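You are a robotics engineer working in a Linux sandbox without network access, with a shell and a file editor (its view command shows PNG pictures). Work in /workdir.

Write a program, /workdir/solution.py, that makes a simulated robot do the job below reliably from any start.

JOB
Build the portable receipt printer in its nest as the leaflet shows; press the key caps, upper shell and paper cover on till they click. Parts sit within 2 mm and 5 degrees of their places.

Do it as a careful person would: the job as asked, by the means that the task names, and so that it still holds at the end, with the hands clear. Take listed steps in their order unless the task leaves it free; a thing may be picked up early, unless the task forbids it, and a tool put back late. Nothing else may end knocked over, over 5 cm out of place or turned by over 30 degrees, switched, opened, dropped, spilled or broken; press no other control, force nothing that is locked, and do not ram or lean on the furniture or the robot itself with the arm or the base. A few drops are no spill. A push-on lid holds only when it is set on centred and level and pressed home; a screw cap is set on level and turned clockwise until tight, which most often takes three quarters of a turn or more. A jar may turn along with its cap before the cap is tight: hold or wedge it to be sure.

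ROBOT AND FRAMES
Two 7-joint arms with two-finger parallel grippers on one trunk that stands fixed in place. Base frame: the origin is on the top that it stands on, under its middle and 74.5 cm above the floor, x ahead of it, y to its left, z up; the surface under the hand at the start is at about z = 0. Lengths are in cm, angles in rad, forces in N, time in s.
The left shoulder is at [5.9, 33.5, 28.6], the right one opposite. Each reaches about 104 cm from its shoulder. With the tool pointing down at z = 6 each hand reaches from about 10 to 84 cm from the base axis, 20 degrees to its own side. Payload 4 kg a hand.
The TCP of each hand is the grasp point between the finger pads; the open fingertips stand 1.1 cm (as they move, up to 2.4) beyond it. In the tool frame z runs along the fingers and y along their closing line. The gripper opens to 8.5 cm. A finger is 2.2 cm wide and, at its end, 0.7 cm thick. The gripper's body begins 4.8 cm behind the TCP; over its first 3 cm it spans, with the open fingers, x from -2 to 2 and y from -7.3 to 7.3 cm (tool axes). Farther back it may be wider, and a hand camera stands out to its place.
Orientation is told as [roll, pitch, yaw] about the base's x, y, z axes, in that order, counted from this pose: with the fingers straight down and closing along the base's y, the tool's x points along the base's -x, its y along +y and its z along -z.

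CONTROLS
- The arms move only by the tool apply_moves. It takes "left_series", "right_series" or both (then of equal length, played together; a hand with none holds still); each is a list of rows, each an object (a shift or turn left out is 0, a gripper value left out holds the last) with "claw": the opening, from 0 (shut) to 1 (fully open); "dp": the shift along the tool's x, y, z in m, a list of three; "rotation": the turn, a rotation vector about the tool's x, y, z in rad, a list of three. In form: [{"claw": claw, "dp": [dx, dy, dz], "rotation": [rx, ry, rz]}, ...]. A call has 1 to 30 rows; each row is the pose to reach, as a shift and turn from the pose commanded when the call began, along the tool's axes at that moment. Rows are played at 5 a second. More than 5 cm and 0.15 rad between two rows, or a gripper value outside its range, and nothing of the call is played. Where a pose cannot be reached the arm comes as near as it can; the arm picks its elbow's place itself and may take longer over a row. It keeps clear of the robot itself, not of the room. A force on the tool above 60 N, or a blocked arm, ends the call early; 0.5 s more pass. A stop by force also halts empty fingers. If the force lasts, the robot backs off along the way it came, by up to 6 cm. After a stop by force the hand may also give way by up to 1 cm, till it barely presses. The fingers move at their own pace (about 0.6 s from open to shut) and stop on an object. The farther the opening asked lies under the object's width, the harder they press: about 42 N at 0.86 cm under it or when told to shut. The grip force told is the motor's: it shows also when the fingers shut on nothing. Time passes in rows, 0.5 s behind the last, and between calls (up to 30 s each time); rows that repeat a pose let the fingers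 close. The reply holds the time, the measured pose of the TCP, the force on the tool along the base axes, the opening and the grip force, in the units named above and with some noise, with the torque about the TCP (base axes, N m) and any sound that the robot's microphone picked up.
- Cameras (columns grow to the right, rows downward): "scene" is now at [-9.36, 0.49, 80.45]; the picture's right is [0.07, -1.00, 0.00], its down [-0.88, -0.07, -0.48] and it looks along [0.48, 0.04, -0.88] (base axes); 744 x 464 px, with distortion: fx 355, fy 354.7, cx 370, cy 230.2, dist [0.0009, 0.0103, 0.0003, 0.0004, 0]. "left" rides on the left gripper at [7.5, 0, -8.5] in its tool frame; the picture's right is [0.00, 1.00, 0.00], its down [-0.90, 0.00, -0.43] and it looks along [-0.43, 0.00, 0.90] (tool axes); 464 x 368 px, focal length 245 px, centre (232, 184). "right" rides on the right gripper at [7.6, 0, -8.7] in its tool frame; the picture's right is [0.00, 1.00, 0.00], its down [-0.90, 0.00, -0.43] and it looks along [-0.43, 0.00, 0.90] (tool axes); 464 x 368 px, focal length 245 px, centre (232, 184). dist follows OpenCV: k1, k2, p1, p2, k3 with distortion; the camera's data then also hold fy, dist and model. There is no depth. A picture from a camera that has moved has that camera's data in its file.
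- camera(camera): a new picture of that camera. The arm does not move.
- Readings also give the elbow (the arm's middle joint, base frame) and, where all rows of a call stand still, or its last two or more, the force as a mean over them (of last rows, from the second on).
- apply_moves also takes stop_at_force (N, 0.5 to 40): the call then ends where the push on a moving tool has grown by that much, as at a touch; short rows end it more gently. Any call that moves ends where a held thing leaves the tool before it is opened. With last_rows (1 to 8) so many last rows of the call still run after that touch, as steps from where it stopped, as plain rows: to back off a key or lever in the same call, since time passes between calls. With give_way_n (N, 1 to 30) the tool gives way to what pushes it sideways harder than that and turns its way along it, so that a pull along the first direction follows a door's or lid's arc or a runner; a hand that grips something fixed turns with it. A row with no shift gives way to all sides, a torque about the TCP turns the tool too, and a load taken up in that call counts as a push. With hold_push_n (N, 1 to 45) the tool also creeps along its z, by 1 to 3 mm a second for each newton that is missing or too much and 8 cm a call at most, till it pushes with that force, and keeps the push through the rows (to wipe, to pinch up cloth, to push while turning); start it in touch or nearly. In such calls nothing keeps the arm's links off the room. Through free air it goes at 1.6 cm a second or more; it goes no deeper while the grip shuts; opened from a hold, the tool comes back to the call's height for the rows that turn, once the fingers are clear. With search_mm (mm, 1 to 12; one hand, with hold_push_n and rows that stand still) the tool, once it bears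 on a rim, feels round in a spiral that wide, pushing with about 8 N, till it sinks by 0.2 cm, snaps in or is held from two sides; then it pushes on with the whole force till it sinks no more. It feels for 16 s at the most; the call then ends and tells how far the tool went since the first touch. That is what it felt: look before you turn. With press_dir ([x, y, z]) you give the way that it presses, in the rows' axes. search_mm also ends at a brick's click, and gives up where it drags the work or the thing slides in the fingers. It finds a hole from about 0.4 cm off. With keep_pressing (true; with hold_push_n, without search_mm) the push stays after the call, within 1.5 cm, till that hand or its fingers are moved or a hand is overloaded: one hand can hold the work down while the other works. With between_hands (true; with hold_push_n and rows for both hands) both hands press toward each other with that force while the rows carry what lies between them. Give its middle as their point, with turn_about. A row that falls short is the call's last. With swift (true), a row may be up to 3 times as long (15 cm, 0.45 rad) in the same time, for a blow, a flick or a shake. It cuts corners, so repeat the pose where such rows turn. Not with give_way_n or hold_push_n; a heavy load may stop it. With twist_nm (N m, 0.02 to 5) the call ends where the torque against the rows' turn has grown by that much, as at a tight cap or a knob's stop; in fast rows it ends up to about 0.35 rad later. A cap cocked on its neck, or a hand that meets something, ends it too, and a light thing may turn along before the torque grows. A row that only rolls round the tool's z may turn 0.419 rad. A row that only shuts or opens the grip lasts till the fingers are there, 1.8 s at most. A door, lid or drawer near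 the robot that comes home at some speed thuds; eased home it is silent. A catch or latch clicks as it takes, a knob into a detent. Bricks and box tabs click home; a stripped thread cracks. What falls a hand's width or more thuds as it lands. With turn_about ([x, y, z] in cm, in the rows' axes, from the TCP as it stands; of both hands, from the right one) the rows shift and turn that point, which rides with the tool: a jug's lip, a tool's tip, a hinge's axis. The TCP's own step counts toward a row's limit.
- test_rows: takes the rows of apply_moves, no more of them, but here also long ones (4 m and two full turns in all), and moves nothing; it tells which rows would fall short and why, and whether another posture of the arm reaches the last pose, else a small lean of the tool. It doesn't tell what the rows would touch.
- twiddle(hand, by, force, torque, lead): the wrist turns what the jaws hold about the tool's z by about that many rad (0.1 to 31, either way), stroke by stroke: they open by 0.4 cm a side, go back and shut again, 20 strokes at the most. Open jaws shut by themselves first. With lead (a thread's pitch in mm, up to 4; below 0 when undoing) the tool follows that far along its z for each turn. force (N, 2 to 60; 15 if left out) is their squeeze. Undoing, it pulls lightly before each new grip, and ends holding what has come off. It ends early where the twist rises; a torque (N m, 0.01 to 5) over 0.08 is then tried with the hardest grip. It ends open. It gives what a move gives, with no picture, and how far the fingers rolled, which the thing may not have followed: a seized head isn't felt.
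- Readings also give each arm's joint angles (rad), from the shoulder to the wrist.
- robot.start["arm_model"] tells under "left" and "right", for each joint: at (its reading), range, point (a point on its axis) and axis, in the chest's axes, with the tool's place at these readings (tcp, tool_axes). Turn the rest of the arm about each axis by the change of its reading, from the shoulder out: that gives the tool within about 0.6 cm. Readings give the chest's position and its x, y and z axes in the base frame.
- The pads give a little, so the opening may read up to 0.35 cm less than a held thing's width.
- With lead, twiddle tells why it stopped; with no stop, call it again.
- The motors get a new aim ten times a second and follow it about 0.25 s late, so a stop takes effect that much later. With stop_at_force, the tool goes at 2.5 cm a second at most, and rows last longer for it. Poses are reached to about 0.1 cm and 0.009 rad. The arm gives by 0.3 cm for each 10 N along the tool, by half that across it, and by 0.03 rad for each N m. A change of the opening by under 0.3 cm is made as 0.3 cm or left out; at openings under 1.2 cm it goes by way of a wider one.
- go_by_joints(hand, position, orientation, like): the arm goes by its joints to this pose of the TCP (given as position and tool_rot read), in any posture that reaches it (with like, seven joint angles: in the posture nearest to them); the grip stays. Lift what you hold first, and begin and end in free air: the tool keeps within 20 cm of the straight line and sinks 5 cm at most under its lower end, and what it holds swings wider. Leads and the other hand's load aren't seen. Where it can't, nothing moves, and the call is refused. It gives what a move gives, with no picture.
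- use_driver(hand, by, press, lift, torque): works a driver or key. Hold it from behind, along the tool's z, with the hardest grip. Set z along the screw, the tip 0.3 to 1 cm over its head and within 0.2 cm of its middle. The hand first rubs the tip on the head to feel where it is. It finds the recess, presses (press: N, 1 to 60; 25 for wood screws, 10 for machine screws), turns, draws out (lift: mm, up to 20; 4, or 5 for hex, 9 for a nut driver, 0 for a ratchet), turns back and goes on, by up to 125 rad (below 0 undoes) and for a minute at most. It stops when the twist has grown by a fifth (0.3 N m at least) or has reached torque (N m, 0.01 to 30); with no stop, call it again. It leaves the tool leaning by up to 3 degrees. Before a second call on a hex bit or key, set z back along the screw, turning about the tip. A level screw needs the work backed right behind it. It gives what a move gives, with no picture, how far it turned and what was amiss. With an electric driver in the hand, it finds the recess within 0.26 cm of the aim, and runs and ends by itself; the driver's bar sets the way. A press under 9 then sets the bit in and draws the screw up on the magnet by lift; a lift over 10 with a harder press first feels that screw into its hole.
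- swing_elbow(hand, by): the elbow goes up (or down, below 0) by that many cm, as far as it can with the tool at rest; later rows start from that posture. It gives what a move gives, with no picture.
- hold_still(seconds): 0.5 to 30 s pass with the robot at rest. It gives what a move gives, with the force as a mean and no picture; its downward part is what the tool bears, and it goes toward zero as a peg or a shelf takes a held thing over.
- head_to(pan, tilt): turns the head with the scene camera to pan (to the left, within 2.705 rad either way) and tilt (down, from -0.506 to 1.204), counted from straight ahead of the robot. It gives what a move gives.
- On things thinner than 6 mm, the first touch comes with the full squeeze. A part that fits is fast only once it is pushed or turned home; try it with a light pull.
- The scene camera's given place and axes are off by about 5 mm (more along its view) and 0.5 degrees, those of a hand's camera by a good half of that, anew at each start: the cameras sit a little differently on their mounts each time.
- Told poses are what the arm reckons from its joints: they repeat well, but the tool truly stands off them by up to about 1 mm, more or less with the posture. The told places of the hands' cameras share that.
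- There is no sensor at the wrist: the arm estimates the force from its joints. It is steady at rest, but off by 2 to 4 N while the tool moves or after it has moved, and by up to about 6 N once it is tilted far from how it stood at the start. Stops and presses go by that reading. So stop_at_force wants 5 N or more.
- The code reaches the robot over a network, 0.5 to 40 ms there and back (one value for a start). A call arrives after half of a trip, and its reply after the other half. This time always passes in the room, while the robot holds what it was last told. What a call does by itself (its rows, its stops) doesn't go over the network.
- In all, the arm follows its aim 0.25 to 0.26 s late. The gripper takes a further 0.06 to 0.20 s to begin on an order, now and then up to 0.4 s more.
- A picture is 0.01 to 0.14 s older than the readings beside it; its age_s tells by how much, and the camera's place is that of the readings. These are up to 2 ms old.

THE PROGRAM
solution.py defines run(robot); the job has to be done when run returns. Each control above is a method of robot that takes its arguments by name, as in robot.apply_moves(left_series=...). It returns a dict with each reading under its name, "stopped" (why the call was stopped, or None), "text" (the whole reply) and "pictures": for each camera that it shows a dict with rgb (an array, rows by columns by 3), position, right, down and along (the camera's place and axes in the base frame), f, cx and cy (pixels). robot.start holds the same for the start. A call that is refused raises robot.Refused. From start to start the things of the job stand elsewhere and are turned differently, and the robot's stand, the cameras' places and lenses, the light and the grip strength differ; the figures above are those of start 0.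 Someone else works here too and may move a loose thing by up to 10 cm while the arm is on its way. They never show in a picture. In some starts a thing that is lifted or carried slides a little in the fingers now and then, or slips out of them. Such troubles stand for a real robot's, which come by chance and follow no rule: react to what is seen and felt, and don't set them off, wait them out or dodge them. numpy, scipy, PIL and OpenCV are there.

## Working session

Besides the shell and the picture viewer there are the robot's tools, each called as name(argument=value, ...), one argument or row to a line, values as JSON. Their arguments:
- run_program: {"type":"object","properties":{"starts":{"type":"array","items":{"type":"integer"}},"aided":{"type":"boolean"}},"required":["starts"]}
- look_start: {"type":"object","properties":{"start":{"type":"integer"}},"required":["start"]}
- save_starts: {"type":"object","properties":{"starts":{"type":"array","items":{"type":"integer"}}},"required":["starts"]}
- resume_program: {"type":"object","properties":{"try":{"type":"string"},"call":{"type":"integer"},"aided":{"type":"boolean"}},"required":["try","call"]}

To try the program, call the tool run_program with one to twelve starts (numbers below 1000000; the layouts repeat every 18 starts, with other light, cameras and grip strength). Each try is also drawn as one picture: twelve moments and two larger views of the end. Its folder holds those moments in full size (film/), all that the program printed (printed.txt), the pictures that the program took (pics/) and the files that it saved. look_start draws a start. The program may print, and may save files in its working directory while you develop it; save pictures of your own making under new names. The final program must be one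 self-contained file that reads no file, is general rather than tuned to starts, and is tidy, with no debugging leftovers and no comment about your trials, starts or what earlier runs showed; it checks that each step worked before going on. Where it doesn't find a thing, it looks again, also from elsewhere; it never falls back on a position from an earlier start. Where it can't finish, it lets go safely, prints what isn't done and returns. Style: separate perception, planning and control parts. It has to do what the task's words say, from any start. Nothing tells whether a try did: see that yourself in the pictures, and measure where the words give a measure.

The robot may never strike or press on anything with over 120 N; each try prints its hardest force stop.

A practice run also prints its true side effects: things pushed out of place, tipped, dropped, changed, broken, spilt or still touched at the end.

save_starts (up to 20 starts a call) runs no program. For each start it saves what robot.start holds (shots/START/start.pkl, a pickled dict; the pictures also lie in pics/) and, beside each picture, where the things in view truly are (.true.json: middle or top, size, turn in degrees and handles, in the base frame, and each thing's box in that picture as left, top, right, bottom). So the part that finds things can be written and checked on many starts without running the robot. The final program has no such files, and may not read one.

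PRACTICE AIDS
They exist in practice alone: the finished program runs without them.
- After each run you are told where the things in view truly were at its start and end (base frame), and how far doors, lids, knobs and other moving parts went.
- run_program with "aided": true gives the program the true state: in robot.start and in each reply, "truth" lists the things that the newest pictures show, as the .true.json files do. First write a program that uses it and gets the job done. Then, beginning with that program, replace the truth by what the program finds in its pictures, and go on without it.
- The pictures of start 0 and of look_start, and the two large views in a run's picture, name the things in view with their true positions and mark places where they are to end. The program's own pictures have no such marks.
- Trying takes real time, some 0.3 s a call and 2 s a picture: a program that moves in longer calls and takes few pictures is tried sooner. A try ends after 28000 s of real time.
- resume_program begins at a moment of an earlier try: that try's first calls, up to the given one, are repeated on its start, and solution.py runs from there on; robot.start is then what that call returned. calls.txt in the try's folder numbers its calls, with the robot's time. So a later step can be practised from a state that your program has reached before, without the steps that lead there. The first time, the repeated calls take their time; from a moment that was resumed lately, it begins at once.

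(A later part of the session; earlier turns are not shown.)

```bash
cd /workdir; cat src/c_see.py
```

```text
# ======================================================================== perception

class View:
    """A picture with its camera. `hidden` marks the pixels that the robot itself covers."""

    def __init__(self, picture, camera=None):
        self.rgb = picture["rgb"].astype(np.float32)
        self.camera = told_camera(picture) if camera is None else camera
        self.focal = np.array([picture["f"], picture.get("fy", picture["f"])], float)
        self.centre = np.array([picture["cx"], picture["cy"]], float)
        if "dist" in picture:
            matrix = np.array([[self.focal[0], 0, self.centre[0]], [0, self.focal[1], self.centre[1]], [0, 0, 1]])
            self.rgb = cv2.undistort(self.rgb, matrix, np.array(picture["dist"], float))
        self.hidden = (self.rgb.max(2) == 0).astype(np.uint8)
        self.balanced, self.known_slopes = self.rgb / 128, {}

    @property
    def eye(self):
        return self.camera[:3, 3]

    def depth(self, points):
        return (points - self.eye) @ self.camera[:3, 2]

    def project(self, points):
        local = (points - self.eye) @ self.camera[:3, :3]
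        return local[..., :2] / np.maximum(local[..., 2:], 0.1) * self.focal + self.centre

    def rays(self, pixels):
        flat = (pixels - self.centre) / self.focal
        return np.concatenate([flat, np.ones_like(flat[..., :1])], -1) @ self.camera[:3, :3].T

    def on_level(self, pixels, z):
        rays = self.rays(np.asarray(pixels, float))
        return self.eye + rays * (z - self.eye[2]) / np.minimum(rays[..., 2:], -0.05)

    def shows(self, pixels):
        return sample(1 - self.hidden, pixels, cv2.INTER_NEAREST, cv2.BORDER_CONSTANT) > 0

    def paint_hull(self, mask, points):
        points = points[self.depth(points) > 1.0]
        if len(points) > 2:
            cv2.fillConvexPoly(mask, cv2.convexHull(np.round(self.project(points)).astype(np.int32)), 1)

    def outlines(self, bodies):
        """A mask of the pixels that the (shape, pose) pairs cover."""
        mask = np.zeros_like(self.hidden)
        for shape, pose in bodies:
            self.paint_hull(mask, placed(pose, shape.corners))
        return mask

    def hide_fingers(self, tool, opening):
        for centre, half in zip(*hand_boxes(opening, whole=False)):
            self.paint_hull(self.hidden, placed(tool, centre + CORNERS * (half + 0.04)))

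    def hide_spheres(self, spheres):
        around = unit(np.array(list(product((-1, 0, 1), repeat=3)), float))
        for sphere in spheres:
            self.paint_hull(self.hidden, sphere[:3] + sphere[3] * around)

    def balance(self, middle, reach):
        """Expresses the colours as multiples of the bench top's, which prevails within `reach` of `middle`."""
        logs = np.log(cv2.resize(self.rgb, None, fx=0.25, fy=0.25, interpolation=cv2.INTER_AREA) + 4)
        pixels = 4 * pixel_grid((0, 0), logs.shape[1::-1], 1) + 1.5
        near = np.linalg.norm(self.on_level(pixels, 0)[..., :2] - middle[:2], axis=-1) < reach
        near = self.shows(pixels) & (near | (near.sum() < 200))
        plain = near & (np.ptp(logs, axis=-1) < 0.4) & (logs.mean(-1) > np.percentile(logs[near].mean(-1), 90) - 0.7)
        level = np.median(logs[plain if plain.any() else near], axis=0)
        for blur in (60, 60, 25, 12, 12):
            weight = (near * likeness(tone(np.exp(logs - level)), width=0.45) ** 2)[..., None].astype(np.float32)
            sums = cv2.GaussianBlur(np.concatenate([weight * logs, weight], -1), (0, 0), blur)
            level = (sums[..., :3] + 0.01 * level) / (sums[..., 3:] + 0.01)
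        self.balanced = self.rgb / cv2.resize(np.exp(level) - 4, self.rgb.shape[1::-1])

    def slopes(self, spread):
        """For each tone and 16 directions: how clearly it rises that way within `spread` pixels, from 0 to 255."""
        if spread not in self.known_slopes:
            tones = cv2.GaussianBlur(tone(self.balanced), (0, 0), 0.7)
            du, dv = (cv2.Sobel(tones, -1, 1 - k, k) / 8 for k in (0, 1))
            size = np.hypot(du, dv) + 1e-6
            disc = cv2.getStructuringElement(cv2.MORPH_ELLIPSE, (2 * spread + 1,) * 2)
            clear = 255 * size ** 2 / (size ** 2 + 0.06)
            maps = (clear * cv2.pow(np.maximum((du * np.cos(way) + dv * np.sin(way)) / size, 0), 6)
                    for way in np.arange(16, dtype=np.float32) * PI / 8)
            self.known_slopes[spread] = np.array([cv2.dilate(m.astype(np.uint8), disc) for m in maps])
        return self.known_slopes[spread]


def told_camera(picture):
    camera = np.eye(4)
    camera[:3, :3] = Rotation.from_matrix(np.array([picture[k] for k in ("right", "down", "along")]).T).as_matrix()
    camera[:3, 3] = picture["position"]
    return camera


def pixel_grid(low, high, step):
    return np.stack(np.meshgrid(np.arange(low[0], high[0], step), np.arange(low[1], high[1], step)), -1).astype(float)


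def sample(image, pixels, how=cv2.INTER_LINEAR, border=cv2.BORDER_REPLICATE):
    flat = np.clip(pixels, -1e4, 1e4).astype(np.float32).reshape(-1, 2)
    rows = np.concatenate([flat, np.zeros((1024 - len(flat) % 1024, 2), np.float32)]).reshape(-1, 1024, 2)
    values = cv2.remap(image, rows, None, how, borderMode=border)
    return values.reshape(-1, *image.shape[2:])[:len(flat)].reshape(pixels.shape[:-1] + image.shape[2:])


def tone(colours):
    """Brightness and two hue measures, 0 for the bench top and scaled so that 1 is a clear difference."""
    r, g, b = np.moveaxis(np.log(0.87 * np.maximum(colours, 0) + 0.13), -1, 0)
    return np.stack([(r + g + b) / 3 / 0.22, (r - g) / 0.11, ((r + g) / 2 - b) / 0.13], -1).astype(np.float32)


def likeness(seen, wanted=np.zeros(3), width=0.8):
    """Near 1 where the tones agree. The stronger a colour, the more it varies with the light."""
    return 1 / (1 + ((seen - wanted) ** 2).sum(-1) / (2 * width ** 2 + 0.25 * (wanted ** 2).sum(-1))) ** 2


def looks_like(seen, colours, shape):
    """The likeness of tones to a thing's colours, under any sheen that its surface may have."""
    return np.max([likeness(seen, tone((colours ** 2 + sheen) ** 0.5)) for sheen in shape.sheens], axis=0)


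def first_hit(centres, halves, rounds, origin, rays):
    """For each ray: the distance to the first solid that it meets, that solid, and the normal there."""
    start = (origin - centres) / halves
    step = np.where(np.abs(rays) < 1e-9, 1e-9, rays)[:, None] / halves
    near, far = (-np.sign(step) - start) / step, (np.sign(step) - start) / step
    a, b, c = (step ** 2 * rounds).sum(-1) + 1e-12, (start * step * rounds).sum(-1), (start ** 2 * rounds).sum(-1) - 1
    root = np.sqrt(np.maximum(b * b - a * c, 0))
    near = np.where(rounds, ((-b - root) / a)[..., None], near)
    far = np.where(rounds, ((-b + root) / a)[..., None], far)
    distance = np.where((near.max(-1) < far.min(-1)) & (near.max(-1) > 0), near.max(-1), np.inf)
    solid = len(centres) - 1 - np.argmin(distance[:, ::-1], 1)
    ray = np.arange(len(rays))
    distance, near = distance[ray, solid], near[ray, solid]
    spot = start[solid] + step[ray, solid] * np.minimum(distance, 1e4)[:, None]
    return distance, solid, unit(spot * (near == near.max(-1, keepdims=True)))


def render(bodies, eye, rays):
    """The colour and the distance that each ray should show, given (shape, pose) pairs on the bench."""
    colour, distance = np.ones((len(rays), 3)), np.full(len(rays), np.inf)
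    ground = eye + rays * eye[2] / np.maximum(-rays[:, 2:], 0.05)
    for shape, pose in bodies:
        if pose[2, 3] < 1.5 and not (shape.clear or shape.lean):
            outside = np.maximum(np.abs(placed(inverse(pose), ground) - shape.middle) - shape.half, 0)[:, :2]
            shadow = np.exp(-2 * np.linalg.norm(outside, axis=1) / shape.top) * shape.radius / (shape.radius + 1)
            colour *= 1 - 0.45 * shadow[:, None]
    for shape, pose in sorted(bodies, key=lambda body: body[0].clear):
        offset = placed(pose, shape.middle) - eye
        which = np.flatnonzero(np.linalg.norm(np.cross(unit(rays), offset), axis=1) < np.linalg.norm(shape.half) + 0.1)
        if not len(which):
            continue
        hit, solid, normal = first_hit(shape.centres, shape.halves, shape.round, placed(inverse(pose), eye),
                                       rays[which] @ pose[:3, :3])
        front = hit < distance[which]
        which, paint = which[front], shape.colours[solid[front]]
        if shape.clear:
            colour[which] = paint * (0.35 + 0.65 * colour[which])
        else:
            upward = normal[front, 2] if shape.lean else normal[front] @ pose[2, :3]
            colour[which] = paint * (0.48 + 0.52 * np.maximum(upward, 0) ** 0.6)[:, None]
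        distance[which] = hit[front]
    return colour, distance


def edge_pieces(shape, eye):
    """Short runs of five points along the shape's edges, seen from `eye` in its own frame, with each run's inset."""
    runs, insets = [], []
    along = np.linspace(0.1, 0.9, 5)
    length = max(0.9, shape.radius / 8)

    def line(a, b, trim, inset=0.0):
        span = np.linalg.norm(b - a) - 2 * trim
        count = max(1, round(span / length))
        for k in range(count if span > 0.15 else 0):
            runs.append(a + np.outer(trim + span * (k + along) / count, unit(b - a)))
            insets.append(inset * np.ones(3))

    for solid in (s for s in shape.solids if s.traced):
        centre, half, axes = np.array(solid.centre), np.array(solid.half), np.eye(3)
        if solid.axis < 0:
            for k, side, end in product((0, 1), (-1, 1), (1, -1) if half[2] > 0.1 else (1,)):
                out, up = side * axes[1 - k], end * axes[2]
                middle = centre + (out + up) * half
                normal = unit(np.cross(axes[k], middle - eye))
                normal *= np.sign(normal @ (out + up))
                outline = min(normal @ out, normal @ up) > 0
                if outline or solid.fillet < 0.15:
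                    inset = solid.fillet * (normal @ (out + up) - 1) * normal if outline else 0.0
                    line(middle - axes[k] * half, middle + axes[k] * half, min(0.55, 0.12 * half[k] + solid.fillet), inset)
        else:
            axis, (a, b) = axes[solid.axis], np.delete(axes, solid.axis, 0)
            radius, count = half @ a, 12 if half @ a > 0.5 else 6
            for end, k in product((1, -1) if half @ axis > 0.1 else (1,), range(count)):
                angle = (k + along) * 2 * PI / count
                runs.append(centre + end * axis * half + radius * (np.outer(np.cos(angle), a) + np.outer(np.sin(angle), b)))
                insets.append(np.zeros(3))
            sight = eye - centre - axis * ((eye - centre) @ axis)
            sine = min(1.0, radius / np.linalg.norm(sight))
            for side in (-1, 1):
                middle = centre + radius * (sine * unit(sight) + side * np.sqrt(1 - sine ** 2) * np.cross(axis, unit(sight)))
                line(middle - axis * half, middle + axis * half, 0.2)
    return np.array(runs), np.array(insets)


def visible_edges(view, shape, pose, others):
    """The edge pieces that the camera should see: their points, their normals in the picture, the colours on both sides."""
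    runs, insets = edge_pieces(shape, placed(inverse(pose), view.eye))
    points = placed(pose, runs)
    pixels = view.project(points)
    normals = unit(np.gradient(pixels, axis=1)) @ [[0, 1], [-1, 0]]
    probes = pixels[:, 2, None] + normals[:, 2, None] * np.array([-0.6, 0.6])[:, None]
    colour, distance = render([(shape, pose), *others], view.eye, view.rays(probes.reshape(-1, 2)))
    keep = np.linalg.norm(colour[1::2] - colour[::2], axis=1) > 0.2
    keep &= distance.reshape(-1, 2).min(1) > 0.975 * view.depth(points[:, 2])
    return placed(pose, runs - insets[:, None])[keep], normals[keep], colour.reshape(-1, 2, 3)[keep]


# ---- rough search: compare the colours and edges that a thing should show with the picture

class Likeness:
    """Compares a picture with how a thing would look at poses near a guess."""

    def __init__(self, view, shape, guess):
        self.view, self.shape = view, shape
        self.pixel = max(view.depth(placed(guess, shape.middle)) / view.focal[0], 0.03)
        self.blur = max(0.3, shape.radius / 30 / self.pixel)
        self.tones = tone(cv2.GaussianBlur(view.balanced, (0, 0), self.blur))

    def colour_scores(self, pose, shifts=np.zeros((1, 3))):
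        """For each shift of the pose: near 1 where the picture has the thing's colours, and they end where they should."""
        view, shape = self.view, self.shape
        half = shape.half + np.clip(0.22 * shape.radius, 0.55, 2.0) * np.array([1, 1, 0.3])
        corners = view.project(placed(pose, shape.middle + CORNERS * half)).clip(-500, 1200)
        low, high = corners.min(0), corners.max(0) + 1
        step = np.sqrt(np.prod(high - low) / 450)
        grid = pixel_grid(low, high, step)
        rays = view.rays(grid.reshape(-1, 2))
        around = first_hit(shape.middle[None], half[None], np.zeros((1, 3), bool), placed(inverse(pose), view.eye),
                           rays @ pose[:3, :3])[0]
        colours, distance = render([(shape, pose)], view.eye, rays)
        colours = cv2.GaussianBlur(colours.reshape(*grid.shape[:2], 3), (0, 0), np.hypot(self.blur, 0.7) / step).reshape(-1, 3)
        near = np.isfinite(around)
        colours, on = colours[near], np.isfinite(distance)[near]
        if on.sum() < 5 or on.all():
            return np.zeros(len(shifts))
        pixels = view.project(view.eye + rays[near] * np.where(on, distance[near], around[near])[:, None] + shifts[:, None])
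        seen, shown, tones = sample(self.tones, pixels), view.shows(pixels), tone(colours)
        gain = (looks_like(seen[:, on], colours[on], shape) - likeness(seen[:, on])) * shown[:, on]
        inside = gain.sum(1) / np.maximum(shown[:, on].sum(1), 0.7 * on.sum()) / (1.05 - likeness(tones[on]).mean())
        spill = likeness(seen[:, ~on], np.median(tones[on], 0)) - likeness(seen[:, ~on], tones[~on])
        return np.maximum(inside, 0) * np.where(shown[:, ~on], 0.55 - 0.55 * spill, 0.6).mean(1)

    def edge_scores(self, pose, shifts, slopes):
        """For each shift of the pose: the share of the thing's edges at which the picture changes the right way."""
        points, normals, colours = visible_edges(self.view, self.shape, pose, ())
        rise = tone(colours[:, 1]) - tone(colours[:, 0])
        channel = np.abs(rise * [1, 0.8, 0.8]).argmax(1)
        uphill = normals[:, 2] * np.sign(np.take_along_axis(rise, channel[:, None], 1))
        way = np.round(np.arctan2(uphill[:, 1], uphill[:, 0]) * 8 / PI).astype(int) % 16
        pixels = self.view.project(points[:, 2] + shifts[:, None])
        u, v = np.moveaxis(np.round(pixels).clip(0, np.array(slopes.shape[2:0:-1]) - 1).astype(int), -1, 0)
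        shown = self.view.shows(pixels)
        return (slopes[way, v, u, channel] * shown).sum(1) / 255 / (np.maximum(shown.sum(1), 0.7 * len(way)) + 1)

    def best(self, guess, reach, step, yaws):
        """For each of the turns: the best score within reach of the guess, and its pose."""
        offsets = np.arange(-np.ceil(reach / step), np.ceil(reach / step) + 1) * step
        shifts = np.array([(x, y, 0) for x in offsets for y in offsets])
        slopes, finds = self.view.slopes(int(0.7 * step / self.pixel + 0.5)), []
        for yaw in yaws:
            pose = self.shape.lying(*guess[:2, 3], heading(guess) + yaw, guess[2, 3])
            scores = np.sqrt(self.colour_scores(pose, shifts)) * self.edge_scores(pose, shifts, slopes)
            finds.append((float(scores.max()), shifted(pose, shifts[scores.argmax()])))
        return finds


def matches(view, shape, guess, reach, swing, count=1):
    """The poses near the guess (within `reach` and `swing`) that look most like the picture, with their scores."""
    compare = Likeness(view, shape, guess)
    step, turn = max(reach / 6, shape.radius / 9), PI / 12
    swing = min(swing, PI / shape.fold) if shape.fold else 0.0
    yaws = np.arange(-round(swing / turn), round(swing / turn) + (swing < PI / max(shape.fold, 1))) * turn
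    rough = compare.best(guess, reach, step, yaws)
    peaks = [find for k, find in enumerate(rough) if find[0] >= max(rough[k - 1][0], rough[(k + 1) % len(rough)][0])]
    finer = np.array([0, -0.5, 0.5, -0.25, 0.25])[:5 if swing else 1] * turn
    finds = [max(compare.best(pose, step, step / 3, finer), key=first) for _, pose in sorted(peaks, key=first)[::-1][:count]]
    return sorted(finds, key=first, reverse=True)


def main_colours(shape):
    """The colours that make up most of the thing as seen from above, and their mean."""
    targets = pixel_grid(-shape.half, shape.half, shape.radius / 15).reshape(-1, 2)
    colours, distance = render([(shape, shape.lying(0, 0, 0))], np.array([0, 0, 100.0]), np.c_[targets / 100, -np.ones(len(targets))])
    colours = colours[np.isfinite(distance)]
    kinds, counts = np.unique(colours.round(1), axis=0, return_counts=True)
    return [colours.mean(0), *kinds[counts > 0.15 * len(colours)]]


def likely_places(view, shape, middle, reach, taken, count):
    """Points of the bench, within reach of the middle, around which the picture has the thing's colours."""
    scale, span = max(0.22, shape.radius / 10), reach + 2 * shape.radius
    flat = pixel_grid(middle - span, middle + span, scale)
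    points = np.dstack([flat, np.full(flat.shape[:2], shape.rests[0] + shape.middle[2])])
    pixels = view.project(points)
    seen = sample(tone(view.balanced), pixels)
    alike = np.max([looks_like(seen, colour, shape) for colour in main_colours(shape)], axis=0)
    gain = (np.maximum(alike - likeness(seen), 0) * view.shows(pixels) * (1 - 0.7 * sample(taken, pixels))).astype(np.float32)
    blur = 0.42 * shape.radius / scale
    blobs = cv2.GaussianBlur(gain, (0, 0), blur) - cv2.GaussianBlur(gain, (0, 0), 2.2 * blur)
    # A blob curves both ways; the ridge that a long edge makes does not.
    uu, vv, uv = (cv2.Sobel(blobs, -1, *orders, ksize=5) for orders in ((2, 0), (0, 2), (1, 1)))
    blobs *= np.clip(6 * (uu * vv - uv ** 2) / ((uu + vv) ** 2 + 1e-9), 0, 1) * (np.linalg.norm(flat - middle[:2], axis=-1) < reach)
    peaks = (blobs == cv2.dilate(blobs, np.ones((9, 9), np.uint8))) & (blobs > 0.015)
    return points[peaks][np.argsort(-blobs[peaks])][:count]


def search(view, shape, middle, reach, others=(), count=3):
    """Looks for a thing within reach of a point; gives (score, pose) pairs, the best first."""
    taken, finds = view.outlines(others), []
    for point in likely_places(view, shape, middle, reach, taken, count):
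        doubt = 0.5 * sample(taken, view.project(point[None]))[0]
        found = matches(view, shape, shape.lying(*point[:2], 0), 0.3 * shape.radius + 0.6, PI, 3 if shape.fold == 1 else 2)
        finds += [(score * (1 - doubt), pose) for score, pose in found]
        if shape.radius > 3 and max(finds, key=first)[0] > 0.45:
            break
    return sorted(finds, key=first, reverse=True)


# ---- fine fit: move the model till its edges lie on those in the picture

class Edges:
    """How strongly the picture shows each visible edge piece of a thing, at offsets from where it should be."""

    def __init__(self, view, shape, pose, others, span):
        points, normals, colours = visible_edges(view, shape, pose, others)
        keep = view.shows(view.project(points)[:, :, None] + normals[:, :, None] * np.array([-2.5, 2.5])[:, None]).all((1, 2))
        points, normals = points[keep], normals[keep]
        self.points, self.count = points[:, 2], len(points)
        self.offsets = np.arange(-span, span + 0.01, 0.25)
        across_edge = np.arange(-span - 1, span + 1.01, 0.25)
        profiles = sample(view.balanced, view.project(points)[:, :, None] + normals[:, :, None] * across_edge[:, None],
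                          cv2.INTER_CUBIC).mean(1)
        self.response = np.einsum("nkc,nc->nk", profiles[:, 8:] - profiles[:, :-8], unit(colours[keep, 1] - colours[keep, 0]))
        # Pixels across the edge for each cm that the piece moves.
        self.slopes = np.stack([((view.project(self.points + 1e-3 * axis) - view.project(self.points)) * normals[:, 2]).sum(1)
                                for axis in np.eye(3)], 1) / 1e-3

    def jacobian(self, frame):
        """Pixels across each edge for a twist of the thing along the axes of `frame`."""
        return np.c_[self.slopes @ frame[:3, :3], np.cross(self.points - frame[:3, 3], self.slopes) @ frame[:3, :3]]

    def support(self, moves):
        """The mean edge strength for each row of offsets."""
        index = np.clip(np.round((moves - self.offsets[0]) * 4).astype(int), 0, len(self.offsets) - 1)
        strength = self.response / np.maximum(self.response.max(1, keepdims=True), 0.12)
        return np.maximum(strength, -0.2)[np.arange(self.count), index].mean(-1)

    def peaks(self):
        """The offset of the edge nearest to each piece, and whether there is one."""
        r = self.response
        tops = (r[:, 1:-1] >= r[:, :-2]) & (r[:, 1:-1] > r[:, 2:])
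        merit = tops * r[:, 1:-1] * np.exp(-0.5 * (self.offsets[1:-1] / (0.6 * self.offsets[-1])) ** 2)
        n, k = np.arange(self.count), merit.argmax(1) + 1
        bend = np.minimum(r[n, k - 1] - 2 * r[n, k] + r[n, k + 1], -1e-6)
        return self.offsets[k] + 0.125 * np.clip((r[n, k - 1] - r[n, k + 1]) / bend, -1, 1), merit.max(1) > 0.04


def robust_step(jacobian, offsets, so_far, sigma):
    """The change that moves the edges by their offsets, ignoring strays, with a prior on the whole change."""
    step = np.zeros(len(sigma))
    for scale in (2.0, 1.2, 0.8, 0.6, 0.5, 0.5):
        weight = 1 / (1 + ((offsets - jacobian @ step) / scale) ** 2) ** 2 / 0.4 ** 2
        step = np.linalg.solve(jacobian.T @ (jacobian * weight[:, None]) + np.diag(sigma ** -2.0),
                               jacobian.T @ (weight * offsets) - so_far / sigma ** 2)
    return step


Fit = namedtuple("Fit", "pose quality count")
ON_BENCH = np.array([0.4, 0.4, 0.02, 0.002, 0.002, 0.05])


def fit(view, shape, guess, others=(), sigma=ON_BENCH, frame=None):
    """Fits a thing's edges. `sigma` tells how far it may be off along the axes of `frame` (else level axes at it)."""
    frame = pose_at(*placed(guess, shape.middle)) if frame is None else frame
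    sigma = sigma * [1, 1, 1, 1, 1, max(1, 3 / shape.radius) if shape.fold else 1e-3]
    twist, relative = np.zeros(6), inverse(frame) @ guess
    edges = Edges(view, shape, guess, others, 12)
    if edges.count < 4:
        return Fit(guess, 0.0, edges.count)
    jacobian = edges.jacobian(frame)
    _, sizes, directions = np.linalg.svd(jacobian * sigma / np.sqrt(edges.count), full_matrices=False)
    grids = [np.linspace(-1.6, 1.6, 2 * int(min(10, 3.2 * size)) + 1) * (3.2 * size >= 1) for size in sizes[:3]]
    trials = np.array(list(product(*grids))) @ directions[:3]
    twist = sigma * trials[np.argmax(edges.support(trials * sigma @ jacobian.T) - 0.01 * (trials ** 2).sum(1))]
    for span in (3, 2, 2, 2):
        pose = twisted(frame, twist) @ relative
        edges = Edges(view, shape, pose, others, span)
        if edges.count < 4:
            return Fit(guess, 0.0, edges.count)
        offsets, found = edges.peaks()
        jacobian = edges.jacobian(twisted(frame, twist))
        step = robust_step(jacobian[found], offsets[found], twist, sigma)
        twist = twist + step
    agree = found & (np.abs(offsets - jacobian @ step) < 0.8)
    return Fit(twisted(frame, twist) @ relative, agree.sum() / (edges.count + 4), edges.count)


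def best_fit(view, shape, finds, others=(), sigma=ON_BENCH):
    """Fits the likeliest of the rough finds, at each height that the thing may lie at, and keeps the best."""
    fits = [Fit(np.eye(4), 0.0, 0)]
    for score, pose in [find for find in finds if find[0] > 0.6 * finds[0][0]][:4]:
        top = placed(pose, [0, 0, shape.top])
        for rest in shape.rests if pose[2, 3] in shape.rests else [pose[2, 3]]:
            found = fit(view, shape, shifted(pose, (view.eye - top) / (view.eye - top)[2] * (rest - pose[2, 3])), others, sigma)
            score = Likeness(view, shape, found.pose).colour_scores(found.pose)[0]
            fits.append(found._replace(quality=found.quality * min(1.0, 0.6 + score) * (score > 0.05)))
    return max(fits, key=lambda found: found.quality)


def calibrate(views, shape, guess, others):
    """How a hand camera truly sits (a twist from its told pose) and where the thing lies, from several views of it."""
    sigma = np.array([0.4, 0.4, 0.4, 0.01, 0.01, 0.01, 2.0, 2.0, 1e-3, 1e-4, 1e-4, 0.2])
    told = [view.camera for view in views]
    loose = np.array([0.35, 0.35, 0.35, 0.008, 0.008, 0.03])
    seen = [best_fit(view, shape, matches(view, shape, guess, 2.0, 0.2), others, loose).pose for view in views]
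    state = np.zeros(12)
    for spell in range(4):
        rows, offsets, count = [], [], 0
        pose = twisted(guess, state[6:])
        for view, camera, own in zip(views, told, seen):
            view.camera = twisted(camera, state[:6])
            edges = Edges(view, shape, pose if spell else own, others, 2.5)
            offset, found = edges.peaks()
            if not spell:
                offset = offset + edges.jacobian(pose) @ twist_between(pose, own)
            rows.append(np.c_[-edges.jacobian(view.camera), edges.jacobian(pose)][found])
            offsets.append(offset[found])
            count += edges.count
        rows, offsets = np.concatenate(rows), np.concatenate(offsets)
        if spell:
            step = robust_step(rows, offsets, state, sigma)
        else:
            step = np.linalg.solve(rows.T @ rows + np.diag(sigma ** -2.0), rows.T @ offsets)
        state = state + step
    return state[:6], Fit(twisted(guess, state[6:]), np.sum(np.abs(offsets - rows @ step) < 0.8) / (count + 2), count)



# ---- the whole bench, from the head camera

SEARCH_ORDER = ("nest", "leaflet", "yellow bin", "black bin", "upper shell", "lower shell", "board", "battery", "roll",
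                "printer module", "cradle", "cover", "red cap", "green cap", "display", "jack")


def sightings(view, name, things):
    """The places where the head camera's picture may show a thing, the likeliest first, as (score, pose) pairs."""
    shape = SHAPES[name]
    others = [(SHAPES[n], pose) for n, pose in things.items() if n not in (name, "board rest")]
    if name == "nest":
        rough = search(view, shape, np.zeros(3), 80, others, 4)
    elif name == "leaflet":
        behind = things["nest"] @ pose_at(0, 20.4)
        rough = matches(view, shape, shape.lying(*behind[:2, 3], heading(behind)), 16, 0.1)
    else:
        rough = search(view, shape, things["nest"][:3, 3], 70 if name in TALL else 52, others, 3 if shape.radius > 3 else 8)
    finds = []
    for score, pose in rough:
        if score > 0.12 and all(np.linalg.norm(pose[:3, 3] - other[:3, 3]) > shape.radius for _, other in finds):
            finds.append((score, pose))
    if finds and shape.radius > 5:
        finds[0] = finds[0][0], fit(view, shape, finds[0][1], others, 2 * ON_BENCH).pose
    return finds
```

```bash
cd /workdir; cat src/d_plan.py src/e_control.py
```

```text
# ======================================================================== planning

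UPPER_ARM, FOREARM, WRIST_TO_TCP = 42.1, 31.5, 31.0
CRUISE = 6.6            # the fingers and what they hold travel at least this high

# How a part is taken: the tool's pose in the part's frame, the opening to come with, where the tool takes it
# and where it puts it. `goal` is the part's pose there; `final` tells whether that is its seat.
Plan = namedtuple("Plan", "cost side grip hold opening pick goal final")


def box_gap(boxes, pose, shape, place):
    """The least gap between boxes that stand at `pose` and a thing at `place`."""
    centres, halves = boxes
    relative = inverse(pose) @ place
    turn = relative[:3, :3] if shape.fold else np.eye(3)
    offsets = placed(relative, shape.centres)[None] - centres[:, None]
    own = np.abs(offsets) - halves[:, None] - (shape.halves @ np.abs(turn).T)[None]
    other = np.abs(offsets @ turn) - shape.halves[None] - (halves @ np.abs(turn))[:, None]
    return np.maximum(own.max(-1), other.max(-1)).min()


def sphere_gaps(spheres, shape, place):
    """For each set of spheres (rows of x, y, z, radius), the least gap to a thing."""
    outside = np.abs(placed(inverse(place), spheres[..., :3])[..., None, :] - shape.centres) - shape.halves
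    return (np.linalg.norm(np.maximum(outside, 0), axis=-1) - spheres[..., 3:]).min((-1, -2))


def mutual_gaps(spheres, others):
    distances = np.linalg.norm(spheres[..., None, :3] - others[:, :3], axis=-1)
    return (distances - spheres[..., 3:] - others[:, 3]).min((-1, -2))


def beads(a, b, radius, count):
    """Spheres along the line from a to b."""
    centres = np.moveaxis(np.linspace(np.asarray(a, float), np.asarray(b, float), count), 0, -2)
    return np.concatenate([centres, np.full(centres.shape[:-1] + (1,), radius)], -1)


TRUNK = np.concatenate([beads((0, 0, 2), (0, 0, 5), 5.8, 2), beads((-8.5, 0, 9.5), (5, 0, 9.5), 3.3, 5),
                        beads((-1, 0, 10), (-6.5, 0, 36), 2.8, 9), beads((-6.5, 0, 36), (-12, 0, 72), 3.0, 9)])


def hand_spheres(opening, load=None):
    """Spheres round the hand, in the tool frame. `load` is the held part's shape and its pose in that frame."""
    w = opening / 2
    spheres = [(-1, 0, -11, 4.6), (0, 0, -17, 4.6), (0, 0, -24, 4.4), (7.4, 0, -10.5, 3.8)]
    for s in (-1, 1):
        spheres += [(0, s * (w + 0.5), 0.8, 1.6), (0, s * (w + 1.3), -2.4, 2.5), (0, s * (3.6 + 0.22 * w), -6.6, 3.1),
                    (6.3, s * 2.2, -15.4, 3.4)]
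    if load:
        shape, pose = load
        radius = max(shape.half[2], 0.4 * shape.half[:2].max())
        for corner in CORNERS[::2]:
            spheres.append((*placed(pose, shape.middle + corner * np.maximum(shape.half - 0.7 * radius, 0)), radius))
    return np.array(spheres, float)


class Limb:
    """An arm's geometry with its elbow up.

    A polar pose holds the wrist's bearing and distance from the arm's foot, the TCP's height, the tool's yaw
    from that bearing (its winding, which can't pass through 0 or a full turn), and its pitch and roll.
    """

    def __init__(self, start, side):
        points = np.array(start["arm_model"][side]["point"]) @ np.array(start["chest axes"]) + start["chest position"]
        self.shoulder = np.r_[points[0, :2], points[1, 2]]
        self.column = np.concatenate([beads(self.shoulder * [1, 1, 0], self.shoulder, 4.8, 9), [[*self.shoulder, 6.0]]])

    def polar(self, tool):
        x, y, _ = tool[:3, 3] - WRIST_TO_TCP * tool[:3, 2] - self.shoulder
        roll, pitch, yaw = Rotation.from_matrix((tool @ FINGERS_DOWN)[:3, :3]).as_euler("xyz")
        return np.array([np.arctan2(y, x), np.hypot(x, y), tool[2, 3], (yaw - np.arctan2(y, x)) % (2 * PI), pitch, roll])

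    def tools(self, polar):
        bearing, distance, height, winding, pitch, roll = np.atleast_2d(polar).T
        tools = np.tile(np.eye(4), (len(bearing), 1, 1))
        tools[:, :3, :3] = Rotation.from_euler("xyz", np.c_[roll, pitch, bearing + winding]).as_matrix() @ FINGERS_DOWN[:3, :3]
        wrist = self.shoulder[:2] + distance[:, None] * np.c_[np.cos(bearing), np.sin(bearing)]
        tools[:, :3, 3] = np.c_[wrist + WRIST_TO_TCP * tools[:, :2, 2], height]
        return tools

    def spans(self, tools):
        return tools[..., :3, 3] - WRIST_TO_TCP * tools[..., :3, 2] - self.shoulder

    def slack(self, tools):
        """How far the wrist is from the nearest and the farthest that it can be from the shoulder."""
        length = np.linalg.norm(self.spans(tools), axis=-1)
        return np.minimum(length - 24.6, 72.3 - length)

    def spheres(self, tools, hand, elbow=None):
        """Spheres round the hand and the moving links, for each of the tool's poses."""
        span = self.spans(tools)
        if elbow is None:
            length = np.linalg.norm(span, axis=-1, keepdims=True)
            along = np.minimum((UPPER_ARM ** 2 - FOREARM ** 2 + length ** 2) / (2 * length), UPPER_ARM)
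            upward = unit([0, 0, 1] - unit(span) * unit(span)[..., 2:])
            elbow = self.shoulder + unit(span) * along + upward * np.sqrt(UPPER_ARM ** 2 - along ** 2)
        centres = np.einsum("...ij,kj->...ki", tools[..., :3, :3], hand[:, :3]) + tools[..., None, :3, 3]
        radii = np.broadcast_to(hand[:, 3:], centres.shape[:-1] + (1,))
        return np.concatenate([np.concatenate([centres, radii], -1), beads(self.shoulder + span, elbow, 5.0, 7),
                               beads(elbow, 0.85 * self.shoulder + 0.15 * np.asarray(elbow), 5.6, 7)], -2)

    def rows(self, corners):
        """Tool poses along the polar corners, each within a row's length of the one before."""
        dense = np.concatenate([np.linspace(a, b, 120) for a, b in zip(corners, corners[1:])])
        tools = self.tools(dense)
        shifts = np.linalg.norm(np.diff(tools[:, :3, 3], axis=0), axis=1)
        turns = Rotation.from_matrix(tools[:-1, :3, :3].transpose(0, 2, 1) @ tools[1:, :3, :3]).magnitude()
        way = np.r_[0, np.cumsum(np.maximum(shifts / 4.6, turns / 0.135) + 1e-9)]
        marks = np.linspace(0, way[-1], int(way[-1]) + 2)[1:]
        return self.tools(np.stack([np.interp(marks, way, column) for column in dense.T], 1))


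class Planner:
    """Chooses grips, places and ways that are clear of the things on the bench and of the robot."""

    def __init__(self, start, things):
        self.things = things
        self.limbs = {side: Limb(start, side) for side in SIDES}

    # ---- clearance

    def room_gaps(self, spheres):
        gaps = np.full(spheres.shape[:-2], 50.0)
        for name in set(TALL) & set(self.things):
            gaps = np.minimum(gaps, sphere_gaps(spheres, SHAPES[name], self.things[name]))
        return np.minimum(gaps, self.wall_gaps(spheres))

    def wall_gaps(self, spheres):
        if "leaflet" not in self.things:
            return np.full(spheres.shape[:-2], 50.0)
        leaflet = self.things["leaflet"]
        return sphere_gaps(spheres, WALL, pose_at(*leaflet[:2, 3], yaw=heading(leaflet)))

    def body_gaps(self, side, spheres, other_arm=None):
        body = [TRUNK, self.limbs[other_side(side)].column] + ([] if other_arm is None else [other_arm])
        return np.minimum(mutual_gaps(spheres, np.concatenate(body)), mutual_gaps(spheres[..., :-14, :], self.limbs[side].column))

    def bench_gap(self, boxes, pose, skip, reach=16.0):
        """The least gap between boxes at `pose` and the things on the bench, but for those to skip."""
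        gaps = [box_gap(boxes, pose, SHAPES[name], place) for name, place in self.things.items() if name not in skip
                and np.linalg.norm((placed(place, SHAPES[name].middle) - pose[:3, 3])[:2]) < reach + SHAPES[name].radius]
        return min(gaps, default=10.0)

    def strain(self, side, tool, opening):
        """What it costs an arm to work at this pose and above it; infinite where it can't."""
        limb = self.limbs[side]
        tools = np.array([tool, raised(tool, CRUISE)])
        slack = limb.slack(tools).min()
        bearing, _, _, winding, _, _ = limb.polar(tool)
        if slack < 0 or abs(bearing) > 2.9:
            return np.inf
        spheres = limb.spheres(tools, hand_spheres(opening))
        body, wall = self.body_gaps(side, spheres).min(), self.wall_gaps(spheres).min()
        if body < 0 or wall < 0.5:
            return np.inf
        return (shortfall(slack, 3, 1.5) + shortfall(body, 4, 3) + shortfall(wall, 10, 2)
                + shortfall(PI - abs(winding - PI), 0.45, 4) + 0.008 * np.linalg.norm(limb.spans(tool)))

    # ---- grips

    def holds(self, name, tilts=(0.0,)):
        """The part's grips, each with its cost and the tool's pose in the part's frame."""
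        shape = SHAPES[name]
        for (rank, grip), flip, tilt in product(enumerate(shape.grips), (0, PI)[:1 + (shape.fold == 1)], tilts):
            tip = pose_at(grip.x, grip.y, grip.tip, grip.direction - PI / 2 + flip, tilt)
            if tilt:
                tip[2, 3] = max(grip.tip - 0.4, 0.1) + 1.1 * abs(np.sin(tilt)) if grip.tip > 0 else grip.tip
            yield 0.5 * rank + 5 * abs(tilt), grip, tip @ FINGERS_DOWN @ pose_at(z=-fingertip(grip.width))

    def stands(self, name, pose, side, grip, hold, spares, skip=(), least=0.2):
        """Where the tool can hold a part that lies at `pose`: (cost, the part's pose, opening), the cheapest first."""
        found = []
        for turn in SHAPES[name].turns:
            tool = pose @ turn @ hold
            if tool[2, 3] - fingertip(grip.width) < 0.04:
                continue
            strain = self.strain(side, tool, grip.width)
            for spare in spares if np.isfinite(strain) else ():
                opening = min(grip.width + spare, FULL_OPENING)
                gap = self.bench_gap(hand_boxes(opening), tool, {name, *skip})
                if gap > least:
                    found.append((strain + shortfall(gap, 0.9, 2.5) + 0.6 * (spares[0] - spare), pose @ turn, opening))
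        return sorted(found, key=lambda stand: stand[0])

    def seat_of(self, name):
        seat = SHAPES[name].seat
        return raised(self.things[seat.host] @ seat.pose, seat.slide)

    def direct(self, name, pose, skip=()):
        """Plans that take the part from `pose` straight to its seat."""
        plans = []
        for side, (cost, grip, hold) in product(SIDES, self.holds(name)):
            picks = self.stands(name, pose, side, grip, hold, (1.8, 1.0), skip) if grip.fitting else []
            puts = self.stands(name, self.seat_of(name), side, grip, hold, (0.5,), skip, -0.1) if picks else []
            for (pick_cost, part, opening), (put_cost, goal, _) in product(picks[:12], puts[:8]):
                swing = abs(self.limbs[side].polar(part @ hold)[3] - self.limbs[side].polar(goal @ hold)[3])
                plans.append(Plan(cost + pick_cost + put_cost + 0.15 * swing, side, grip, hold, opening, part @ hold, goal, True))
        return plans

    def free_spots(self, name, is_bare):
        """Places on the bare bench with room for the part and the fingers, the nearest to the nest first."""
        nest = self.things["nest"][:3, 3]
        points = np.c_[pixel_grid((-42, -42), (43, 43), 3).reshape(-1, 2) + nest[:2], np.zeros(29 ** 2)]
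        spheres = np.c_[points, np.full(len(points), SHAPES[name].radius)][:, None]
        gaps = np.min([sphere_gaps(spheres, SHAPES[n], pose) for n, pose in self.things.items() if n != name]
                      + [mutual_gaps(spheres, np.concatenate([TRUNK, *(l.column for l in self.limbs.values())])) - 5,
                         self.room_gaps(spheres + [0, 0, 0, 6])], axis=0)
        nearest = np.min([np.linalg.norm(points - limb.shoulder * [1, 1, 0], axis=1) for limb in self.limbs.values()], axis=0)
        costs = shortfall(gaps, 5, 30) + np.linalg.norm(points - nest, axis=1) + 20 * (nearest < 27)
        spots = []
        for k in np.argsort(costs):
            if gaps[k] > 1.5 and all(np.linalg.norm(points[k] - spot) > 7 for spot in spots) and is_bare(points[k], SHAPES[name].radius + 1):
                spots.append(points[k])
        return spots[:8]

    def stops(self, name, is_bare):
        """Poses on the bench from which the part can go straight to its seat, each with its cost."""
        shape = SHAPES[name]
        mountable = shape.seat.host in self.things and name == self.due
        for rank, spot in enumerate(self.free_spots(name, is_bare)):
            for yaw in np.arange(0, 2 * PI / shape.fold, PI / 4) if shape.fold else [0.0]:
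                pose = shape.lying(*spot[:2], yaw, 0.0)
                onward = min((plan.cost for plan in self.direct(name, pose)), default=np.inf) if mountable else 0.0
                if np.isfinite(onward):
                    yield onward + 0.2 * rank, pose

    def staged(self, name, is_bare):
        """Plans that take the part by any grip, if need be with the tool tilted, and set it down at a handier place."""
        picks = [(cost + stand[0], side, grip, hold, stand[2], stand[1] @ hold)
                 for side, (cost, grip, hold) in product(SIDES, self.holds(name, (0.0, 0.25, -0.25, 0.5, -0.5)))
                 for stand in self.stands(name, self.things[name], side, grip, hold, (1.8, 1.0))[:4]]
        picks = sorted(picks, key=lambda pick: pick[0])[:8]
        plans = []
        for onward, stop in islice(self.stops(name, is_bare), 24 if picks else 0):
            for cost, side, grip, hold, opening, pick in picks:
                for put_cost, goal, _ in self.stands(name, stop, side, grip, hold, (1.0,))[:2]:
                    swing = abs(self.limbs[side].polar(pick)[3] - self.limbs[side].polar(goal @ hold)[3])
                    plans.append(Plan(4 + cost + put_cost + onward + 0.15 * swing, side, grip, hold, opening, pick, goal, False))
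        return plans

    # ---- ways

    def ways(self, side, start, goal, hand, floor, other_arm):
        """Clear ways between two polar poses, as tool poses, with the TCP above `floor` between them; simplest first."""
        limb = self.limbs[side]

        def margins(tools):
            spheres = limb.spheres(tools, hand)
            return np.array([limb.slack(tools), self.body_gaps(side, spheres, other_arm) - 2.5, self.room_gaps(spheres) - 2.0])

        allowed = np.minimum(margins(limb.tools([start, goal])).min(1) - 0.3, 0)
        choices = product((0, 5, 11, 20, 30), (None, 27, 20, 36, 48, 15), (None, start[3], goal[3], PI, PI / 2, 1.5 * PI))
        for lift, distance, winding in sorted(choices, key=lambda c: c[0] / 8 + (c[1] is not None) + 1.2 * (c[2] is not None)):
            ends = np.array([start, goal])
            ends[:, 2] = np.maximum(ends[:, 2], floor + lift)
            middle = ends.copy()
            if distance is not None:
                middle[:, 1], middle[:, 2] = distance, ends[:, 2].max()
            if winding is not None:
                middle[:, 3] = winding
            tools = limb.rows([start, ends[0], middle[0], middle[1], ends[1], goal])
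            if (margins(tools).min(1) >= allowed).all():
                yield tools

    def parking(self, side, now, busy):
        """Polar poses for an idle arm that are clear of the room and of the `busy` spheres, the handiest first."""
        limb = self.limbs[side]
        polar = np.array([(bearing, distance, height, np.clip(now[3], 1.0, 2 * PI - 1.0), 0, 0)
                          for bearing in np.arange(-2.8, 2.81, 0.2) for distance, height in ((28, 18), (18, 26))])
        spheres = limb.spheres(limb.tools(polar), hand_spheres(FULL_OPENING))
        gaps = np.minimum(self.room_gaps(spheres) - 2, self.body_gaps(side, spheres))
        costs = shortfall(mutual_gaps(spheres, busy), 16, 20) + shortfall(gaps, 8, 8) + 0.7 * np.abs(polar[:, 0] - now[0])
        return [polar[k] for k in np.argsort(costs) if gaps[k] > 2]


def other_side(side):
    return SIDES[1 - SIDES.index(side)]


def shortfall(value, wanted, weight):
    """A cost that grows from 0 to `weight` as the value falls from what is wanted to 0."""
    return weight * np.maximum(1 - value / wanted, 0) ** 2


# ======================================================================== control

class Arm:
    """Moves one arm and takes pictures with its camera. `readings` is shared with the other arm."""

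    def __init__(self, robot, side, readings):
        self.robot, self.side, self.readings = robot, side, readings
        self.mount = inverse(self.tool) @ told_camera(robot.start["pictures"][side])
        self.calibrated = False
        self.load = None                # the held part's name and its pose in the tool frame

    def reading(self, name):
        return np.array(self.readings[f"{self.side}_{name}"], float)

    @property
    def tool(self):
        roll, pitch, yaw = self.reading("tool_rot")
        return pose_at(*self.reading("position"), yaw, pitch, roll) @ FINGERS_DOWN

    @property
    def opening(self):
        return float(self.reading("opening"))

    def series(self, steps):
        """The rows for (pose, opening) steps, with turns that go on growing past half a turn."""
        rows, turn = [], np.zeros(3)
        for pose, opening in steps:
            twist = twist_between(self.tool, pose)
            turn = min((twist[3:] + 2 * PI * k * unit(twist[3:]) for k in (0, -1)), key=lambda t: np.linalg.norm(t - turn))
            if np.linalg.norm(turn) > 5.2:
                break
            rows.append({"dp": (twist[:3] / 100).tolist(), "rotation": turn.tolist()})
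            if opening is not None:
                rows[-1]["claw"] = float(np.clip(opening / FULL_OPENING, 0, 1))
        return {f"{self.side}_series": rows}

    def play(self, steps, **options):
        """Goes through (pose, opening) steps. Tells whether it got to the last one without a stop."""
        for done in range(0, len(steps), 30):
            batch = steps[done:done + 30]
            reply = self.robot.apply_moves(**self.series(batch), **options)
            self.readings.update(reply)
            if reply["stopped"] or "out of reach" in reply["text"]:
                return False
        return True

    def can_play(self, steps):
        try:
            reply = self.robot.test_rows(**self.series(steps[::-1][::len(steps) // 30 + 1][::-1]))
        except self.robot.Refused:
            return True
        return "every row is in reach" in reply["text"]

    def go(self, *legs, **options):
        """Goes straight along each leg: (pose, longest step) or (pose, longest step, opening)."""
        steps, pose = [], self.tool
        for goal, step, *opening in legs:
            twist = twist_between(pose, goal)
            count = int(max(np.linalg.norm(twist[:3]) / step, np.linalg.norm(twist[3:]) / 0.135)) + 1
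            steps += [(twisted(pose, twist * (k + 1) / count), opening[0] if opening else None) for k in range(count)]
            pose = goal
        return self.play(steps, **options)

    def set_opening(self, opening):
        return self.play([(self.tool, opening)] * 2)

    def clicked(self):
        return "snap" in self.readings["text"].partition("heard")[2]

    def look(self):
        view = View(self.robot.camera(camera=self.side)["pictures"][self.side], self.tool @ self.mount)
        view.hide_fingers(self.tool, self.opening)
        view.balance(self.tool[:3, 3], 20)
        return view
```

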